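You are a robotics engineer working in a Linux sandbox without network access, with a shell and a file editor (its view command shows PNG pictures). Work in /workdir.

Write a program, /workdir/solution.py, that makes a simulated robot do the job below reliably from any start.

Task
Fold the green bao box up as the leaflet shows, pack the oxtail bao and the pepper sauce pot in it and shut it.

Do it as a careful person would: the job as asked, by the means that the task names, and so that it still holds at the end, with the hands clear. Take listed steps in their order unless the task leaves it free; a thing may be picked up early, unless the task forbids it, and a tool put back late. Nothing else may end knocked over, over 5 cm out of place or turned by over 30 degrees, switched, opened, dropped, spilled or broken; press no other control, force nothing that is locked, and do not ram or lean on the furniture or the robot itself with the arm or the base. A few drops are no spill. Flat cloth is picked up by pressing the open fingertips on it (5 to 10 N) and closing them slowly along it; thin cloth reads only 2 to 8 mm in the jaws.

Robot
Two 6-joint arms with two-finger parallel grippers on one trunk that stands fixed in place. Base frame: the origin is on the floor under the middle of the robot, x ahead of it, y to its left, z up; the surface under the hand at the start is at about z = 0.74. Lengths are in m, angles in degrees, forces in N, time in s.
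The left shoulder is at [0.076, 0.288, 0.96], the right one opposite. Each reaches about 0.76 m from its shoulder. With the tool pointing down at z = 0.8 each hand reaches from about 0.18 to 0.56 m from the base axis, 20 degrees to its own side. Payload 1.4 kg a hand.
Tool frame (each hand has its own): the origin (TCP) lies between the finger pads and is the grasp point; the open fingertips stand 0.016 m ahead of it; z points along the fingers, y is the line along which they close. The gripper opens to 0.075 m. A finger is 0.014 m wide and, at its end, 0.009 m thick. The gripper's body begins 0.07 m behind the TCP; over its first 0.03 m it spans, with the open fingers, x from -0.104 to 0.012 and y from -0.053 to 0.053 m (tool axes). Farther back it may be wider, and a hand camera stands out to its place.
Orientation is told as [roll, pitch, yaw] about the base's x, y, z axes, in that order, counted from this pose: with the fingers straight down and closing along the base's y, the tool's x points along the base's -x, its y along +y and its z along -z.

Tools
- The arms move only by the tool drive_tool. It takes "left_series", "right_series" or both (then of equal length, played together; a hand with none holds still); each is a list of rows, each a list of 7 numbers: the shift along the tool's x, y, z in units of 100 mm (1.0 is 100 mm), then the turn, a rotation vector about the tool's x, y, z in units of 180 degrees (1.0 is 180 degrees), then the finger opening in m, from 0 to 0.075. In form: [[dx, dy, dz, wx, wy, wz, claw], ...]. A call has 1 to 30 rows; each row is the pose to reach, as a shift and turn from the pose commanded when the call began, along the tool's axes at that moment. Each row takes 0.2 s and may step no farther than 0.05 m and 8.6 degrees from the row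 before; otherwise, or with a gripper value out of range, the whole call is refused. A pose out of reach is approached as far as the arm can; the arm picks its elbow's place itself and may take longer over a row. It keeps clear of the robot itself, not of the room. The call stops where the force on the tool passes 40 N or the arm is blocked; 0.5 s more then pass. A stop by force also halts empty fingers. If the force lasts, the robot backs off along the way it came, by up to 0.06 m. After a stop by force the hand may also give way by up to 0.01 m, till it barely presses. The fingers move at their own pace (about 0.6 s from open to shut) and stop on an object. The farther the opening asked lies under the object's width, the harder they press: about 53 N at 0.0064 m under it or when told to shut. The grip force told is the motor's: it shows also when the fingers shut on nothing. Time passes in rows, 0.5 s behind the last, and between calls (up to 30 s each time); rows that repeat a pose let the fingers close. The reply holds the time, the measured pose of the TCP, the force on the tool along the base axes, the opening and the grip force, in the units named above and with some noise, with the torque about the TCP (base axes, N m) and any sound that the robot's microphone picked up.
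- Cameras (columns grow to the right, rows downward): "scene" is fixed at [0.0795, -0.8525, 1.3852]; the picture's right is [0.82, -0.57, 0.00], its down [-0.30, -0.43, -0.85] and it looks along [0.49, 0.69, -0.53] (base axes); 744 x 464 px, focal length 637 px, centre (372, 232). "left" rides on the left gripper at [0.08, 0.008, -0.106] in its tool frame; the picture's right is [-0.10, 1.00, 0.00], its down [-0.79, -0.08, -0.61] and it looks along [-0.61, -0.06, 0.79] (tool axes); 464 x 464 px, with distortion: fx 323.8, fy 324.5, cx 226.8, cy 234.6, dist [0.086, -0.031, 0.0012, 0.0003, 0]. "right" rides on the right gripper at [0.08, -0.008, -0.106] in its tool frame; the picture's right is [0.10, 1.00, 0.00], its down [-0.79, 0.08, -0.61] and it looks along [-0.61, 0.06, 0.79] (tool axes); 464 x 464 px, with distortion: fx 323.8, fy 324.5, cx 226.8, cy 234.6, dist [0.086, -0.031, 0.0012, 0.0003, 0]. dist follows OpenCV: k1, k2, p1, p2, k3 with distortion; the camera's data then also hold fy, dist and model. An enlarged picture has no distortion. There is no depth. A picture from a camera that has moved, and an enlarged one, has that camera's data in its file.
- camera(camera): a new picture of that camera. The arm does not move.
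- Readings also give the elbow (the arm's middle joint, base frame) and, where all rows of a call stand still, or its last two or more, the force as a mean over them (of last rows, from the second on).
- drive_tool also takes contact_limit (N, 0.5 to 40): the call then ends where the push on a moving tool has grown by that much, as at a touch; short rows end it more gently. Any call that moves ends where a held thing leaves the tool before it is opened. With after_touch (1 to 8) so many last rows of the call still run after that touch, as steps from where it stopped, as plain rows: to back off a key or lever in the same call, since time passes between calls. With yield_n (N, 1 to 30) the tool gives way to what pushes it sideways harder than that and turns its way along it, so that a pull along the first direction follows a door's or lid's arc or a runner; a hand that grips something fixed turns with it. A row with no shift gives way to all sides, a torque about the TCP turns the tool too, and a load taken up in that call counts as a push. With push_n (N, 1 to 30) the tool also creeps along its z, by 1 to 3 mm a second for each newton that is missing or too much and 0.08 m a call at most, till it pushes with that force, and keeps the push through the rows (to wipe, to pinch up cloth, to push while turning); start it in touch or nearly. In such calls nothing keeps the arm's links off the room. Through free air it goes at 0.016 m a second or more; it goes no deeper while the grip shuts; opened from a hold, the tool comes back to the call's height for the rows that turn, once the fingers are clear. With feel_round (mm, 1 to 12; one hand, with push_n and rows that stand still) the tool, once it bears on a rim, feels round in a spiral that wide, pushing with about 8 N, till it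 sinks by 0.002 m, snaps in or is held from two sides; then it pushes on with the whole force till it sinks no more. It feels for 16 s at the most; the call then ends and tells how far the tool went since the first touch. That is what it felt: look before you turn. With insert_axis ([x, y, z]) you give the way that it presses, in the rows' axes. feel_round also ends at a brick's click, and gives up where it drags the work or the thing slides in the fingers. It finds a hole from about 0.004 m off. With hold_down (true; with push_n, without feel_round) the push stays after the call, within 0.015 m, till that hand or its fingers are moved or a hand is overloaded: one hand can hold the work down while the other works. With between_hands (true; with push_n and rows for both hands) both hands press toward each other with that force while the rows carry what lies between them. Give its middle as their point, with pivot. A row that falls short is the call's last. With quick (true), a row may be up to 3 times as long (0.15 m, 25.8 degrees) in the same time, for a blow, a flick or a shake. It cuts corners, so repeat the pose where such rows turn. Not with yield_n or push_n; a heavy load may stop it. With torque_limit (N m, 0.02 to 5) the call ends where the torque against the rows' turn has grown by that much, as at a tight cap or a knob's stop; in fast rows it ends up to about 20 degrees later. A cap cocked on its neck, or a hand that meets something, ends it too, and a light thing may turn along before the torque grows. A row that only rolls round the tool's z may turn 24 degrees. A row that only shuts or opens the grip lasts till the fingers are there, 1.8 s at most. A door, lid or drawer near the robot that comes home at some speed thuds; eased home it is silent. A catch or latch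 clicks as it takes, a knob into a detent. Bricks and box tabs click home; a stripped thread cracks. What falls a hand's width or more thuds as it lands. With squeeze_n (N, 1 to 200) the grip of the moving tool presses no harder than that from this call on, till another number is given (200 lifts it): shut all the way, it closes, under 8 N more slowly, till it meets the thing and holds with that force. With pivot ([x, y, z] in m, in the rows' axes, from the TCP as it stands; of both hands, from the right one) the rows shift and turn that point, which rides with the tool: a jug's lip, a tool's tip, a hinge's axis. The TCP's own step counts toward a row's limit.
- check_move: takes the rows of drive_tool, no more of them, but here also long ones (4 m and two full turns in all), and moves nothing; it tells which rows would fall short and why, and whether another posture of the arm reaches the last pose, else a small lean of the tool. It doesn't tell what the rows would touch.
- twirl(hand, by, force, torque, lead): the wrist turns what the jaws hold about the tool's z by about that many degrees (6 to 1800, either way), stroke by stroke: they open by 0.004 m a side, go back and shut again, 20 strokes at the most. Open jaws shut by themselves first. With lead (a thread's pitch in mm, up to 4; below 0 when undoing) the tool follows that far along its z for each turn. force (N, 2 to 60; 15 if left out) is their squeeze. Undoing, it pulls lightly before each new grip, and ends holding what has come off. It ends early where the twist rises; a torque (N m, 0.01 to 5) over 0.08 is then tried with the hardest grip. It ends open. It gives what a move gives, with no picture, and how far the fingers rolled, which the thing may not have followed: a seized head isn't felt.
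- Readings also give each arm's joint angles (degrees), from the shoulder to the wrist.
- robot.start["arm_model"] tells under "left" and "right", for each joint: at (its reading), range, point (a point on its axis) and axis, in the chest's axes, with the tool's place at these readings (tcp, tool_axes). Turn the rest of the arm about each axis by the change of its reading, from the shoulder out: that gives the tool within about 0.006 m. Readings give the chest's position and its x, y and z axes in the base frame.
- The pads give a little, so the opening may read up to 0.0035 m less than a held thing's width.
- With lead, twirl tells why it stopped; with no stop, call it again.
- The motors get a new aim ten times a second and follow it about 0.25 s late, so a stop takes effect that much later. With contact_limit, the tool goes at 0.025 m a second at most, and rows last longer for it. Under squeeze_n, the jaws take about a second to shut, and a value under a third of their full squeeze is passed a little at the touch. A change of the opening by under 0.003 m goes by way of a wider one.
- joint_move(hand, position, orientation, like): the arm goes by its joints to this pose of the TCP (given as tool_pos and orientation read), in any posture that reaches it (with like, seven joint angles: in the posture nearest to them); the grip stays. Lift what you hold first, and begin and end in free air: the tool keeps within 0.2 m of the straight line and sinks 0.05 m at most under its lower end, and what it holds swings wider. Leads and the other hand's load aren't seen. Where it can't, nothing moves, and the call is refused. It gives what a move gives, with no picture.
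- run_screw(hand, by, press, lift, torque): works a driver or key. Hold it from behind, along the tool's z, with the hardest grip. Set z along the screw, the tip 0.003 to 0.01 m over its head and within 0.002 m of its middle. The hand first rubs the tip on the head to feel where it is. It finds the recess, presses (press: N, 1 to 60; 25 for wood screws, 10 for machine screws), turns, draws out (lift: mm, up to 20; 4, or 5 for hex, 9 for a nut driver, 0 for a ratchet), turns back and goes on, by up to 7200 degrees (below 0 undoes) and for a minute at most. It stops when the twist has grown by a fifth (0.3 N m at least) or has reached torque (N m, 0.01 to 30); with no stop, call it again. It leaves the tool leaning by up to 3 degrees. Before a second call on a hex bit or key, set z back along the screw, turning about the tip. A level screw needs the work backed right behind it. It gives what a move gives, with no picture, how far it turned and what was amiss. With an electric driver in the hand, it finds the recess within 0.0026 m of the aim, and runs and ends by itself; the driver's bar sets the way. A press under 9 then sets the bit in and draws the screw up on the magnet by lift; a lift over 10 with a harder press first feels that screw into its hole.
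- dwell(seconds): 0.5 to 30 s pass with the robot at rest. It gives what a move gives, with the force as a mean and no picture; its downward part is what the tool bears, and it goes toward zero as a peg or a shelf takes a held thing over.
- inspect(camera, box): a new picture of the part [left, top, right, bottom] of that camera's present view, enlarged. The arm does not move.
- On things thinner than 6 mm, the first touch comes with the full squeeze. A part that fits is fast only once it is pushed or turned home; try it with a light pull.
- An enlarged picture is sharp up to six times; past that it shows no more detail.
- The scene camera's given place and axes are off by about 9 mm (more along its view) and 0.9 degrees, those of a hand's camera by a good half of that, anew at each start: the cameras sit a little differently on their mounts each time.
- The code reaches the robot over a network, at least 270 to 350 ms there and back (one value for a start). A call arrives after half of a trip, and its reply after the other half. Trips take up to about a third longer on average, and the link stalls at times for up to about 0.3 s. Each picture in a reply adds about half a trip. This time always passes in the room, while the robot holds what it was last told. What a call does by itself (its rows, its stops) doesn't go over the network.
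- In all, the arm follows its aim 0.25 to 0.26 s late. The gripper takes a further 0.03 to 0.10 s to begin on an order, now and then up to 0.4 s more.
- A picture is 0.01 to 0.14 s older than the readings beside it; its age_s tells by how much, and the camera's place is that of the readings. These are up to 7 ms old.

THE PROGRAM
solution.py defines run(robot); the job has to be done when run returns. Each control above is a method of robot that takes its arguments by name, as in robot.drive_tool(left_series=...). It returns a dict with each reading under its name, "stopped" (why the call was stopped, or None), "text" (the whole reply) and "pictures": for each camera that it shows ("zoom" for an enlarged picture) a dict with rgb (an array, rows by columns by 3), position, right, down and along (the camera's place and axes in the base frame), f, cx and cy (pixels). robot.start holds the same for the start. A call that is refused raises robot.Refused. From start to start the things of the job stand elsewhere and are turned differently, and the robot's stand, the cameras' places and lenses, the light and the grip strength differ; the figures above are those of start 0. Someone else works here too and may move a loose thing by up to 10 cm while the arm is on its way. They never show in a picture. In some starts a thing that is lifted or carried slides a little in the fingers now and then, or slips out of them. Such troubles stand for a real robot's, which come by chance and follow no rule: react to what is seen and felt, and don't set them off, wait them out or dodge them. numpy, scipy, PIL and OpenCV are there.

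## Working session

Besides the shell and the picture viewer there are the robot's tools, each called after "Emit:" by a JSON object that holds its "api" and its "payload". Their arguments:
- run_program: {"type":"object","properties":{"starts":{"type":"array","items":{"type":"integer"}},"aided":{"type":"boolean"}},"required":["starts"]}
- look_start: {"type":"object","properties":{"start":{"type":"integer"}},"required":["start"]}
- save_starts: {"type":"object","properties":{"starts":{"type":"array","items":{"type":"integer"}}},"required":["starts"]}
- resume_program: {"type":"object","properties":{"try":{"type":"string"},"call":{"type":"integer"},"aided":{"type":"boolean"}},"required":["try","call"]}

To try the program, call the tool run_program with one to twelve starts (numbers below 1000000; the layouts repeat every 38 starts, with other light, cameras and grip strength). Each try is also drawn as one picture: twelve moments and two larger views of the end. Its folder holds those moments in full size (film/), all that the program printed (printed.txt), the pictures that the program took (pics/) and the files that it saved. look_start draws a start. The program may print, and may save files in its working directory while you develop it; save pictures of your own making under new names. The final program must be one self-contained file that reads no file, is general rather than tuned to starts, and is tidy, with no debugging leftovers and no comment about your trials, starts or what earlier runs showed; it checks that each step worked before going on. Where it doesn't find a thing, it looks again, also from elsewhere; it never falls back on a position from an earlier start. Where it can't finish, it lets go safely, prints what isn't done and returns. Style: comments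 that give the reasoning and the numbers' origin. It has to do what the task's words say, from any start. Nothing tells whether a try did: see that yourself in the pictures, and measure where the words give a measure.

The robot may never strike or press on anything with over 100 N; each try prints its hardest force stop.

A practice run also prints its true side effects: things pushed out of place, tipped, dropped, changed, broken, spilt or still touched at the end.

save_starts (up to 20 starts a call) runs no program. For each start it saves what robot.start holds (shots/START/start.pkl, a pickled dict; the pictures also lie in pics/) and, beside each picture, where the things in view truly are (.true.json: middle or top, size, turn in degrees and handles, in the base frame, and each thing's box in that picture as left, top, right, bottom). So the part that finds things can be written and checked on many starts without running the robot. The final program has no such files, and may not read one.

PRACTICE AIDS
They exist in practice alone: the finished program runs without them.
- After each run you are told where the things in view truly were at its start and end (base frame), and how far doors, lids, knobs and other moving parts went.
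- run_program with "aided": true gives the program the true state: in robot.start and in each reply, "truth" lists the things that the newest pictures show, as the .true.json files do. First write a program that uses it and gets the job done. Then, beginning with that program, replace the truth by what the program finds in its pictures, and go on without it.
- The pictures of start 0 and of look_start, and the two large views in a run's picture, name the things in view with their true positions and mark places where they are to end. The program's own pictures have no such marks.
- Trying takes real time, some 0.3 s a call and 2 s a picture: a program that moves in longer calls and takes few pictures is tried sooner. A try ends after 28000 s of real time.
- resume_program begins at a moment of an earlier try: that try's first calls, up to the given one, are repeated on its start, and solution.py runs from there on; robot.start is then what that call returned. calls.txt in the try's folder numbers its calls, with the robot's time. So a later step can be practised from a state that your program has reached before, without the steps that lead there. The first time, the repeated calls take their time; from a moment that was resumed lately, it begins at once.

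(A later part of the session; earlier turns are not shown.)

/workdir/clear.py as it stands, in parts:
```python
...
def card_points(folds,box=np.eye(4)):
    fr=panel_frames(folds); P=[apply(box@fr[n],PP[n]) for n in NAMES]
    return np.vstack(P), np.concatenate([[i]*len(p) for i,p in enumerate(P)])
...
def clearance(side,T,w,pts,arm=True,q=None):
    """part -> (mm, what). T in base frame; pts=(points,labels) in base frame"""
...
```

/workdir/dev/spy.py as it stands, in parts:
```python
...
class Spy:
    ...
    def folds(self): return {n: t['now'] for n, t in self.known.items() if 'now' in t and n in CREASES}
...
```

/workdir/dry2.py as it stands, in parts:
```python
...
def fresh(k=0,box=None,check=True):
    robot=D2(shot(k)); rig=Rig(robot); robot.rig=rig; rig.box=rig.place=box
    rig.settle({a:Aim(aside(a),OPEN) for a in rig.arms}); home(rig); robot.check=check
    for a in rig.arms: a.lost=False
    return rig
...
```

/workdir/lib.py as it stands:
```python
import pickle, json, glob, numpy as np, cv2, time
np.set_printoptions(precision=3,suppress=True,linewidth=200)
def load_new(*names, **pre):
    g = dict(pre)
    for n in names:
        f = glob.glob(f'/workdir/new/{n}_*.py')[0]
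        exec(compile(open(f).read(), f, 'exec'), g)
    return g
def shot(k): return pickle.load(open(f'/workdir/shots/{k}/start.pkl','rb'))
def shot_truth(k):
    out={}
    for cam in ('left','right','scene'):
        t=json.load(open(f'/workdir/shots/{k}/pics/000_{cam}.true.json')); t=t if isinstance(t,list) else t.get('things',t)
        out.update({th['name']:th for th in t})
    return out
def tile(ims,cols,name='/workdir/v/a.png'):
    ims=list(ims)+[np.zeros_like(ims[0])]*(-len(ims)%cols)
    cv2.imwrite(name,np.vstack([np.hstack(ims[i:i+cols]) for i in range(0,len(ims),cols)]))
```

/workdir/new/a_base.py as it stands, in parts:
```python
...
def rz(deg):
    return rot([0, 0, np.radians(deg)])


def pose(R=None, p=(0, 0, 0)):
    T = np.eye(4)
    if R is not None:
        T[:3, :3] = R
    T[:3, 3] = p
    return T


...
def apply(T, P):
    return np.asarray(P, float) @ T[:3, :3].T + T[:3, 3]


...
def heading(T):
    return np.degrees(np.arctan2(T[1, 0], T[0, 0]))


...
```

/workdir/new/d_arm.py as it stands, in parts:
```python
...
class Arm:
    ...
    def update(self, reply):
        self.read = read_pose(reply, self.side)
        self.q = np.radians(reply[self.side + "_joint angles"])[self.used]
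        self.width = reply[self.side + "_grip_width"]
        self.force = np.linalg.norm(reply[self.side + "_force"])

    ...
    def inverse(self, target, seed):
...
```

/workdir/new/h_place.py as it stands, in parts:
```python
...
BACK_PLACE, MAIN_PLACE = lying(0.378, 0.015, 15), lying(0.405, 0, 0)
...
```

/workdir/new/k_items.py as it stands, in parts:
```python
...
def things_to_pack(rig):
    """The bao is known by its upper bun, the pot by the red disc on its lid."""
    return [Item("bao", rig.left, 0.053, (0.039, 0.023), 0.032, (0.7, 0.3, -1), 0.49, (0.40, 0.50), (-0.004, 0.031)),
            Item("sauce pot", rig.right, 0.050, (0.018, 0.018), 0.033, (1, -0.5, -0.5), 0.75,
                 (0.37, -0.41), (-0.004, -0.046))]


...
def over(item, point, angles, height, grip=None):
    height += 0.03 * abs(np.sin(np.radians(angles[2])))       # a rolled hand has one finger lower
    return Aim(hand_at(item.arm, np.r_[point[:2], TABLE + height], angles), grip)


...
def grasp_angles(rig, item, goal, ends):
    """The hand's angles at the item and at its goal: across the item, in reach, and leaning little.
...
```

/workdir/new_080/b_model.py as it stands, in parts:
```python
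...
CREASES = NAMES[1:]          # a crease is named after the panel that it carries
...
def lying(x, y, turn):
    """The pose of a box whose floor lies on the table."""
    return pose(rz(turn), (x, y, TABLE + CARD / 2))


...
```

```bash
cd /workdir && cat > t_pack.py <<'EOF'
from dry2 import *
rig=fresh(0,MAIN_PLACE,False); items=things_to_pack(rig)
for box,back in ((lying(.415,.014,5.6),85),(lying(.404,.002,1.7),91),(lying(.405,0,-4),91)):
  rig.box=box
  rig.folds.update({n:90 for n in CREASES if n.split()[-1] in('ear','outer','top','inner')},back=back,front=84)
  for it,turn in ((items[0],0),(items[0],124),(items[1],0)):
    arm=it.arm; it.place=pose(rz(turn),it.parking); berth=apply(box,it.berth)
    s,e=grasp_angles(rig,it,berth,[(90-arm.sign*heading(box),-8)])
    T=over(it,berth,e,0.012).target; q=arm.inverse(T,arm.zero)
    c=C.clearance(arm.side,T,it.width+0.01,C.card_points(rig.folds,box),True,q)
    print(it.name,np.round(s),np.round(e),np.degrees(q).round(),{k:(round(v[0]),v[1]) for k,v in c.items() if v[0]<22 and v[1]!='table'})
EOF
python3 t_pack.py; sed -n 1,60p clear.py
```

```text
bao [  0. -18.   0.] [ 84. -18.  -8.] [ 37.  38. 104.  20.  83. -45.] {'finger+1': (20, 'back'), 'finger-1': (-2, 'front'), 'body': (7, 'front'), 'tip+1': (13, 'floor'), 'tip-1': (5, 'floor'), 'j6': (16, 'tuck')}
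bao [ 56. -18.   0.] [ 84. -18.  -8.] [ 37.  38. 104.  20.  83. -45.] {'finger+1': (20, 'back'), 'finger-1': (-2, 'front'), 'body': (7, 'front'), 'tip+1': (13, 'floor'), 'tip-1': (5, 'floor'), 'j6': (16, 'tuck')}
sauce pot [ 60 -18   0] [ 96. -18.  -8.] [ 37.  40.  99.  24.  79. -56.] {'finger+1': (0, 'front'), 'finger-1': (14, 'right inner'), 'body': (6, 'front'), 'tip+1': (7, 'floor'), 'tip-1': (14, 'floor'), 'j6': (10, 'tuck')}
bao [  0. -18.   0.] [ 88. -18.  -8.] [ 39.  38. 104.  20.  82. -47.] {'finger+1': (14, 'lid'), 'finger-1': (-2, 'front'), 'body': (7, 'front'), 'tip+1': (13, 'floor'), 'tip-1': (5, 'floor'), 'j6': (-2, 'tuck'), 'link': (22, 'tuck')}
bao [ 56. -18.   0.] [ 88. -18.  -8.] [ 39.  38. 104.  20.  82. -47.] {'finger+1': (14, 'lid'), 'finger-1': (-2, 'front'), 'body': (7, 'front'), 'tip+1': (13, 'floor'), 'tip-1': (5, 'floor'), 'j6': (-2, 'tuck'), 'link': (22, 'tuck')}
sauce pot [ 60 -18   0] [ 92. -18.  -8.] [ 37.  37. 105.  20.  80. -52.] {'finger+1': (0, 'front'), 'finger-1': (14, 'right inner'), 'body': (6, 'front'), 'tip+1': (7, 'floor'), 'tip-1': (14, 'floor'), 'j6': (-4, 'tuck'), 'link': (20, 'tuck')}
bao [  0. -18.   0.] [ 94. -18.  -8.] [ 38.  39. 102.  22.  80. -53.] {'finger+1': (14, 'lid'), 'finger-1': (-2, 'front'), 'body': (7, 'front'), 'tip+1': (13, 'floor'), 'tip-1': (5, 'floor'), 'j6': (-4, 'tuck'), 'link': (20, 'tuck')}
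bao [ 56. -18.   0.] [ 94. -18.  -8.] [ 38.  39. 102.  22.  80. -53.] {'finger+1': (14, 'lid'), 'finger-1': (-2, 'front'), 'body': (7, 'front'), 'tip+1': (13, 'floor'), 'tip-1': (5, 'floor'), 'j6': (-4, 'tuck'), 'link': (20, 'tuck')}
sauce pot [ 60 -18   0] [ 86. -18.  -8.] [ 38.  36. 107.  19.  82. -46.] {'finger+1': (0, 'front'), 'finger-1': (14, 'right inner'), 'body': (6, 'front'), 'tip+1': (7, 'floor'), 'tip-1': (14, 'floor'), 'j6': (0, 'tuck'), 'link': (22, 'tuck')}
"""offline clearance of hand/arm against the card, table and other arm"""
from body import *
def panel_points(step=0.005):
    out={}
    for i,n in enumerate(NAMES):
        o=PANELS[n][3]; lo,hi=o.min(0),o.max(0)
        g=np.array([[x,y] for x in np.arange(lo[0]+step/2,hi[0],step*1.6) for y in np.arange(lo[1]+step/2,hi[1],step*1.6)]).reshape(-1,2)
        g=g[inside(o,g)] if len(g) else g
        out[n]=np.r_[np.c_[g,np.zeros(len(g))],RIM_POINT[RIM_PANEL==i],np.c_[o,np.zeros(len(o))]]
    return out
PP=panel_points()
def card_points(folds,box=np.eye(4)):
    fr=panel_frames(folds); P=[apply(box@fr[n],PP[n]) for n in NAMES]
    return np.vstack(P), np.concatenate([[i]*len(p) for i,p in enumerate(P)])
_H={}
def hulls(side,w,cut=0.015):
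    key=(side,round(w,4),cut)
    if key not in _H:
        P=hand_parts(side,w)
        for k in ('finger+1','finger-1'):
            v=P[k].copy(); t=cut/0.074
            v[:4]=v[:4]+(v[4:]-v[:4])*t; P['tip'+k[-2:]]=np.r_[P[k][:4],v[:4]]; P[k]=v
        _H[key]={n:(np.unique(np.round(ConvexHull(v).equations,6),axis=0),v) for n,v in P.items()}
    return _H[key]
def sd(eq,Q): return (Q@eq[:,:3].T+eq[:,3]).max(1)
def clearance(side,T,w,pts,arm=True,q=None):
    """part -> (mm, what). T in base frame; pts=(points,labels) in base frame"""
    P,lab=pts; Q=apply(inv(T),P); out={}
    for n,(eq,v) in hulls(side,w).items():
        d=sd(eq,Q); k=d.argmin(); z=apply(T,v)[:,2].min()-TABLE
        out[n]=(d[k]*1000-.8,NAMES[lab[k]]) if d[k]<z else (z*1000,'table')
    if arm:
        a=ARMS[side]; q=a.inverse(T,a.zero) if q is None else q
        for n,v in arm_parts(a,q).items():
            if n in('elbow','upper'): continue
            d=sd(ConvexHull(v).equations,P); k=d.argmin(); z=v[:,2].min()-TABLE
            out[n]=(d[k]*1000-.8,NAMES[lab[k]]) if d[k]<z else (z*1000,'table')
    return out
def worst(c,names=None):
    n=min((k for k in c if (k in names if names else not k.startswith(('tip','finger')))),key=lambda k:c[k][0]); return '%s-%s %.0f'%(n,c[n][1],c[n][0])
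def report(side,T,w,folds,box,tag=''):
    c=clearance(side,T,w,card_points(folds,box))
    print(tag,'| m %.0f |'%ARMS[side].margin(T),worst(c,('tip+1','tip-1')),'|',worst(c,('finger+1','finger-1')),'|',worst(c))
def dense(v,n=3):
    h=ConvexHull(v); out=[v]
    for s in h.simplices:
        for a,b in ((0,1),(1,2),(0,2)): out.append(v[s[a]]+np.linspace(0,1,n+2)[1:-1,None]*(v[s[b]]-v[s[a]]))
    return np.vstack(out)
def between(Tl,wl,Tr,wr):
    A=all_parts('left',Tl,wl); B=all_parts('right',Tr,wr); best=(1,'')
    EA={n:ConvexHull(v).equations for n,v in A.items()}; EB={n:ConvexHull(v).equations for n,v in B.items()}
    DA={n:dense(v) for n,v in A.items()}; DB={n:dense(v) for n,v in B.items()}
    for a in A:
        for b in B:
            d=min(sd(EA[a],DB[b]).min(),sd(EB[b],DA[a]).min())
            if d<best[0]: best=(d,a+'-'+b)
    return '%s %.0f'%(best[1],best[0]*1000)
def boxat(x=0.35,y=0,h=0): return pose(rz(h),(x,y,TABLE+CARD/2))
def sketch(items,folds,box,size=420,span=0.56):
    """three orthographic views; items=[(side,T,w)]"""
```

```bash
cd /workdir && wc -l new/*.py
```

```text
  105 new/a_base.py
   99 new/b_model.py
  143 new/c_view.py
  255 new/d_arm.py
   65 new/e_hands.py
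  151 new/f_survey.py
  196 new/g_track.py
  126 new/h_place.py
  196 new/i_walls.py
  153 new/j_sides.py
  146 new/k_items.py
  103 new/l_lid.py
   79 new/m_run.py
 1817 total
```

```bash
cd /workdir && cat new/a_base.py new/b_model.py new/c_view.py
```

```text
"""Fold the bao box as its leaflet shows, pack the bao and the sauce pot, and shut the lid.

The card springs back to about 0.55 of the angle that it was folded to, so every crease is folded
far past the right angle. The arms read their own place only to some degrees, so they are first
calibrated on the flat blank. After each step a model of the blank is fitted to the pictures, and
the step is repeated where the fit shows that it did not take.
"""
import re
from itertools import product

import cv2
import numpy as np
from scipy.optimize import least_squares
from scipy.spatial.transform import Rotation

TABLE = 0.74
UP = np.array([0, 0, 1.0])
DOWN = np.diag([-1.0, 1.0, -1.0])       # a tool's axes at orientation [0, 0, 0]


class Failure(Exception):
    """A step could not be done; the text says which."""


class Stopped(Failure):
    """A move ended early or missed what it was to take; the step may be tried again."""


# ---------------------------------------------------------------- poses (4 x 4, m and degrees)

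def rot(vec):
    """Rotation matrix of a rotation vector in radians."""
    return cv2.Rodrigues(np.asarray(vec, float).reshape(3, 1))[0]


def rotvec(R):
    return Rotation.from_matrix(R).as_rotvec()


def rx(deg):
    return rot([np.radians(deg), 0, 0])


def ry(deg):
    return rot([0, np.radians(deg), 0])


def rz(deg):
    return rot([0, 0, np.radians(deg)])


def pose(R=None, p=(0, 0, 0)):
    T = np.eye(4)
    if R is not None:
        T[:3, :3] = R
    T[:3, 3] = p
    return T


def inv(T):
    return pose(T[:3, :3].T, -T[:3, :3].T @ T[:3, 3])


def apply(T, P):
    return np.asarray(P, float) @ T[:3, :3].T + T[:3, 3]


def about(point, vec):
    """The motion that turns by a rotation vector about an axis through a point."""
    R = rot(vec)
    return pose(R, np.asarray(point) - R @ point)


def blend(A, B, share):
    R = rot(share * rotvec(B[:3, :3] @ A[:3, :3].T)) @ A[:3, :3]
    return pose(R, (1 - share) * A[:3, 3] + share * B[:3, 3])


def gap(A, B):
    """Distance and angle between two poses."""
    return (np.linalg.norm(A[:3, 3] - B[:3, 3]),
            np.degrees(np.linalg.norm(rotvec(A[:3, :3] @ B[:3, :3].T))))


def heading(T):
    return np.degrees(np.arctan2(T[1, 0], T[0, 0]))


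def unit(v):
    v = np.asarray(v, float)
    return v / np.linalg.norm(v)


def corners(xs, ys, zs):
    return np.array([[x, y, z] for x in xs for y in ys for z in zs], float)


def steps(a, b, size=9):
    return np.linspace(a, b, int(np.ceil(abs(b - a) / size)) + 1)


def keyed(keys, x):
    """The row of a table that belongs to x, by its first column."""
    keys = np.array(keys, float)
    return [np.interp(x, keys[:, 0], column) for column in keys[:, 1:].T]
# ---------------------------------------------------------------- the blank
# The box's frame: origin in the middle of the floor, x toward the lid, y to the left, z up from the
# card's mid-plane. The sizes (mm) were measured on a rectified picture of the flat blank.

CARD = 0.0016
SIDES = ("left", "right")


def blank_panels():
    """name -> (parent, a point of its crease, the axis that folds it up, its outline)."""
    def whole(half):
        return half + [(x, -y) for x, y in reversed(half)]

    notch = [(-111.3, 0.1), (-112.8, 5.5), (-116.8, 9.5), (-122.3, 11)]
    tuck = [(232.4, 78.2), (271.8, 78.2), (280.2, 76.6), (287.3, 71.8), (292.1, 64.7), (293.8, 56.3)]
    ear = [(58.5, 88.6), (58.5, 136), (62.5, 139.8), (105.3, 139.8), (119.3, 115), (121, 88.6)]
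    wing = [(125, 82.5), (126.2, 91.5), (129.8, 101.5), (136.2, 111.3), (145.2, 121), (156.8, 130.9),
            (170.5, 140.8), (206.3, 140.8), (227.5, 82.5)]
    outer = [(-56.6, 90.7), (-56.6, 157.7), (56.6, 157.7), (56.6, 90.7)]
    top = [(-53.5, 157.7), (-53.4, 162.5), (53.4, 162.5), (53.5, 157.7)]
    inner = [(-53.4, 162.5), (-50.6, 227.4), (50.6, 227.4), (53.4, 162.5)]
    panels = {"floor": (None, (0, 0), (0, 1), whole([(-56, 90.7), (56, 90.7)])),
              "front": ("floor", (-56, 0), (0, 1), whole(notch + [(-122.3, 88.6), (-56, 88.6)])),
              "back": ("floor", (56, 0), (0, -1), whole([(56, 88.6), (122.9, 88.6)])),
              "lid": ("back", (122.9, 0), (0, -1), whole([(122.9, 82.5), (232.4, 82.5)])),
              "tuck": ("lid", (232.4, 0), (0, -1), whole(tuck))}
    for side, s in zip(SIDES, (1, -1)):
        for name, parent, outline in (
                ("front ear", "front", [(-x, y) for x, y in ear]), ("back ear", "back", ear),
                ("outer", "floor", outer), ("top", side + " outer", top), ("inner", side + " top", inner),
                ("wing", "lid", wing)):
            panels[side + " " + name] = (
                parent, (0, s * outline[0][1]), (s, 0), [(x, s * y) for x, y in outline])
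    return {name: (parent, np.r_[point, 0] / 1000, np.r_[axis, 0.0],
                   np.c_[outline, np.zeros(len(outline))] / 1000)
            for name, (parent, point, axis, outline) in panels.items()}


PANELS = blank_panels()
NAMES = list(PANELS)
CREASES = NAMES[1:]          # a crease is named after the panel that it carries


def panel_frames(folds):
    """Where each panel's flat coordinates go, in the box's frame, at these crease angles."""
    frames = {}
    for name, (parent, point, axis, _) in PANELS.items():
        frames[name] = np.eye(4) if parent is None else (
            frames[parent] @ about(point, axis * np.radians(folds.get(name, 0.0))))
    return frames


def lying(x, y, turn):
    """The pose of a box whose floor lies on the table."""
    return pose(rz(turn), (x, y, TABLE + CARD / 2))


def blank_raster():
    """The flat blank in cells of 1 mm about the floor's middle: each cell's panel, or -1."""
    raster = np.full((641, 641), -1, np.int16)
    for number, name in enumerate(NAMES):
        cells = np.round((PANELS[name][3][:, 1::-1] * 1000 + 320) * 16).astype(np.int32)
        cv2.fillPoly(raster, [cells], number, shift=4)
    return raster


RASTER = blank_raster()


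def panel_at(P):
    cells = np.clip(np.nan_to_num(P[..., :2]) * 1000 + 320.5, 0, 640).astype(int)
    return RASTER[cells[..., 0], cells[..., 1]]


class Rims:
    """Points about 4 mm apart along the panels' edges, flat; a crease counts once."""

    def __init__(self):
        panel, point, along = [], [], []
        for number, name in enumerate(NAMES):
            outline = PANELS[name][3]
            if cv2.contourArea(outline[:, :2].astype(np.float32), True) < 0:
                outline = outline[::-1]
            for a, b in zip(outline, np.roll(outline, -1, 0)):
                count = max(1, round(np.linalg.norm(b - a) / 0.004))
                panel += [number] * count
                point += [a + (b - a) * (k + 0.5) / count for k in range(count)]
                along += [(b - a) / count] * count
        panel, point, along = np.array(panel), np.array(point), np.array(along)
        out = np.cross(along, UP) / np.linalg.norm(along, axis=1)[:, None]
        beyond = panel_at(point + 0.002 * out)
        parent = np.array([NAMES.index(PANELS[name][0] or name) for name in NAMES])
        keep = (beyond != parent[panel]) & (beyond != panel)
        self.panel, self.point, self.along, self.out = panel[keep], point[keep], along[keep], out[keep]
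        self.crease = np.where((beyond > 0) & (parent[beyond] == panel), beyond, 0)[keep]
        self.outline = panel_at(self.point + 0.005 * self.out) < 0


RIMS = Rims()
# ---------------------------------------------------------------- pictures

def grown(mask, pixels):
    return cv2.dilate(mask.astype(np.uint8), np.ones((2 * pixels + 1,) * 2, np.uint8)) > 0


def sample(image, uv, outside=0.0):
    uv = np.asarray(uv, np.float32)
    return cv2.remap(image.astype(np.float32, copy=False), uv[..., 0], uv[..., 1], cv2.INTER_LINEAR,
                     borderMode=cv2.BORDER_CONSTANT, borderValue=(outside,) * 3)


def told_camera(picture):
    axes = np.array([picture[key] for key in ("right", "down", "along")]).T
    return pose(Rotation.from_matrix(axes).as_matrix(), picture["position"])


class View:
    """A picture freed of lens distortion, its camera's true pose, and what the robot hides in it."""

    def __init__(self, picture, camera, hulls=(), play=0.005):
        self.camera = camera
        self.play = play             # by how many radians the camera may look past its pose
        self.f = np.array([picture["f"], picture.get("fy", picture["f"])])
        self.centre = np.array([picture["cx"], picture["cy"]]) - 0.5      # pixel centres at whole numbers
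        lens = np.array([[self.f[0], 0, self.centre[0]], [0, self.f[1], self.centre[1]], [0, 0, 1]])
        distortion = np.array(picture.get("dist", np.zeros(5)), float)
        self.rgb = cv2.undistort(picture["rgb"].astype(np.float32), lens, distortion)
        self.light = self.rgb.mean(2)
        self.green = self.rgb[..., 1] - 0.5 * (self.rgb[..., 0] + self.rgb[..., 2])
        # Green lies 0.3 to 0.6 of the brightness over red and blue on the card, 0.06 at most on grey.
        red, green, blue = cv2.split(cv2.GaussianBlur(self.rgb, (0, 0), 0.8))
        self.card = (green - np.maximum(red, blue) > 0.09 * green + 2) & (self.light > 0)
        robot = np.zeros(self.light.shape, np.uint8)
        for hull in hulls:
            if apply(inv(camera), hull)[:, 2].min() > 0.02:
                cv2.fillConvexPoly(robot, cv2.convexHull(self.pixels(hull).astype(np.int32)), 1)
        border = cv2.undistort(np.ones_like(self.light), lens, distortion) < 0.99
        self.blocked = grown((grown(robot, max(8, int(0.008 * self.f[0]))) & ~self.card) | border, 2)

    def pixels(self, P, camera=None):
        """Where points of the base frame show."""
        Q = apply(inv(self.camera if camera is None else camera), P)
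        return np.clip(Q[..., :2] / np.maximum(Q[..., 2:], 1e-3), -9, 9) * self.f + self.centre

    def from_above(self, image, height, low, high, cell):
        """An image laid onto a level plane (rows along x, columns along y), and where it is known."""
        xs, ys = (np.arange(a, b, cell) for a, b in zip(low, high))
        uv = self.pixels(np.stack(np.meshgrid(xs, ys, [TABLE + height], indexing="ij"), -1)[:, :, 0])
        return sample(image, uv), sample(self.blocked, uv, 1.0) < 0.5


def find_blank(view, turns):
    """The pose of the flat blank that best covers the green in a view, and the share that agrees."""
    cell, low = 0.005, np.array([-0.15, -0.75])
    card, known = view.from_above(view.card, 0, low, (1.0, 0.85), cell)
    evidence = ((2 * card - 1) * known).astype(np.float32)
    grid = np.stack(np.meshgrid(*[np.arange(-64, 65) * cell] * 2, [0], indexing="ij"), -1)[:, :, 0]
    best = (-np.inf,)
    for turn in turns:
        shape = panel_at(grid @ rz(turn)) >= 0
        template = (2.0 * shape - grown(shape, 5)).astype(np.float32)
        _, score, _, (column, row) = cv2.minMaxLoc(cv2.matchTemplate(evidence, template, cv2.TM_CCORR))
        if score > best[0]:
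            shown = (np.abs(template) * known[row:row + 129, column:column + 129]).sum()
            best = (score, lying(*(low + (np.array([row, column]) + 64) * cell), turn),
                    score / max(shown, 0.5 * np.abs(template).sum()))
    return best[1:]


def find_edges(view, uv, normals, reach, strength):
    """Search along normals for the strongest edge: its offset in pixels, and its strength."""
    offsets = np.arange(-reach - 1, reach + 1.01, 0.5)
    line = uv[:, None] + normals[:, None] * offsets[:, None]
    found = np.where(sample(view.blocked, line, 1.0) > 0, 0, strength(line))
    peak = np.argmax((found * (1 - 0.4 * (offsets / reach) ** 2))[:, 2:-2], 1) + 2
    near = peak[:, None] + np.arange(-2, 3)
    values = np.take_along_axis(found, near, 1)
    weights = np.maximum(values - 0.6 * values[:, 2:3], 0) + 1e-9
    return (weights * offsets[near]).sum(1) / weights.sum(1), values[:, 2]


def image_normals(uv, ahead):
    along = ahead - uv
    length = np.linalg.norm(along, axis=1) + 1e-9
    return along[:, ::-1] * [1, -1] / length[:, None], length


def fit_camera(view, box):
    """Set a view's camera to the pose from which the flat blank's outline fits; gives the points that do."""
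    points = apply(box, RIMS.point[RIMS.outline] + UP * CARD / 2)
    ahead, out = (points + 0.2 * v[RIMS.outline] @ box[:3, :3].T for v in (RIMS.along, 0.004 * RIMS.out))
    first, x = view.camera, np.zeros(6)
    for reach in (22, 12, 6, 3, 3):
        uv = view.pixels(points)
        normals = image_normals(uv, view.pixels(ahead))[0]
        normals *= np.sign((normals * (view.pixels(out) - uv)).sum(1))[:, None]
        offset, step = find_edges(view, uv, normals, reach, lambda line: (
            sample(view.green, line - normals[:, None]) - sample(view.green, line + normals[:, None])))
        good = step > 8
        wanted = (uv * normals).sum(1) + offset

        def misses(x):
            shown = view.pixels(points, first @ pose(rot(x[3:]), x[:3]))
            return np.r_[((shown * normals).sum(1) - wanted)[good], x / spread * reach * 0.2]

        spread = np.array([0.01] * 3 + [0.06] * 3)
        fit = least_squares(misses, x, loss="cauchy", f_scale=max(0.5, reach / 6), x_scale=spread)
        x = fit.x
        view.camera = first @ pose(rot(x[3:]), x[:3])
    return int((np.abs(fit.fun[:-6]) < 1).sum())


def find_item(view, item, low, high):
    """The item's pose, and how much of its oval shows an edge with the item's tint inside.

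    The table may be lighter or darker than the item, so of the brightness only the edge's line counts.
    """
    cell = 0.0015
    logs, known = view.from_above(np.log(view.rgb + 15), item.height, low, high, cell)

    def slope(image, blur, faint):       # as a complex number, of length 1 on a clear edge
        rows, columns = np.gradient(cv2.GaussianBlur(image, (0, 0), blur))
        return (rows + 1j * columns) / np.sqrt(rows ** 2 + columns ** 2 + faint ** 2) * ~grown(~known, 3)

    tint, light = 0.4 * slope(logs @ item.tint, 1.3, 0.008), 0.6 * slope(logs.mean(2), 0.8, 0.015) ** 2
    maps = [cv2.GaussianBlur(part.astype(np.float32), (0, 0), 0.8) for z in (tint, light) for part in (z.real, z.imag)]
    circle = np.exp(1j * np.linspace(0, 2 * np.pi, 96, endpoint=False))
    long, short = np.array(item.half_axes) / cell
    best = (-1, None)
    for turn in np.arange(0, 180, 180 if item.round else 4):
        turned = np.exp(1j * np.radians(turn))
        rim = (long * circle.real + 1j * short * circle.imag) * turned
        inward = -np.exp(1j * np.angle(short * circle.real + 1j * long * circle.imag)) * turned
        cells, score = tuple(np.round([rim.real + 30, rim.imag + 30]).astype(int)), 0
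        for image, wanted in zip(maps, (inward.real, inward.imag, (inward ** 2).real, (inward ** 2).imag)):
            kernel = np.zeros((61, 61), np.float32)
            np.add.at(kernel, cells, wanted / len(rim))
            score = score + cv2.filter2D(image, -1, kernel, borderType=cv2.BORDER_CONSTANT)
        _, top, _, (column, row) = cv2.minMaxLoc(score)
        if top > best[0]:
            best = top, pose(rz(turn), np.r_[np.array(low) + np.array([row, column]) * cell, TABLE])
    return best[1], best[0]
```

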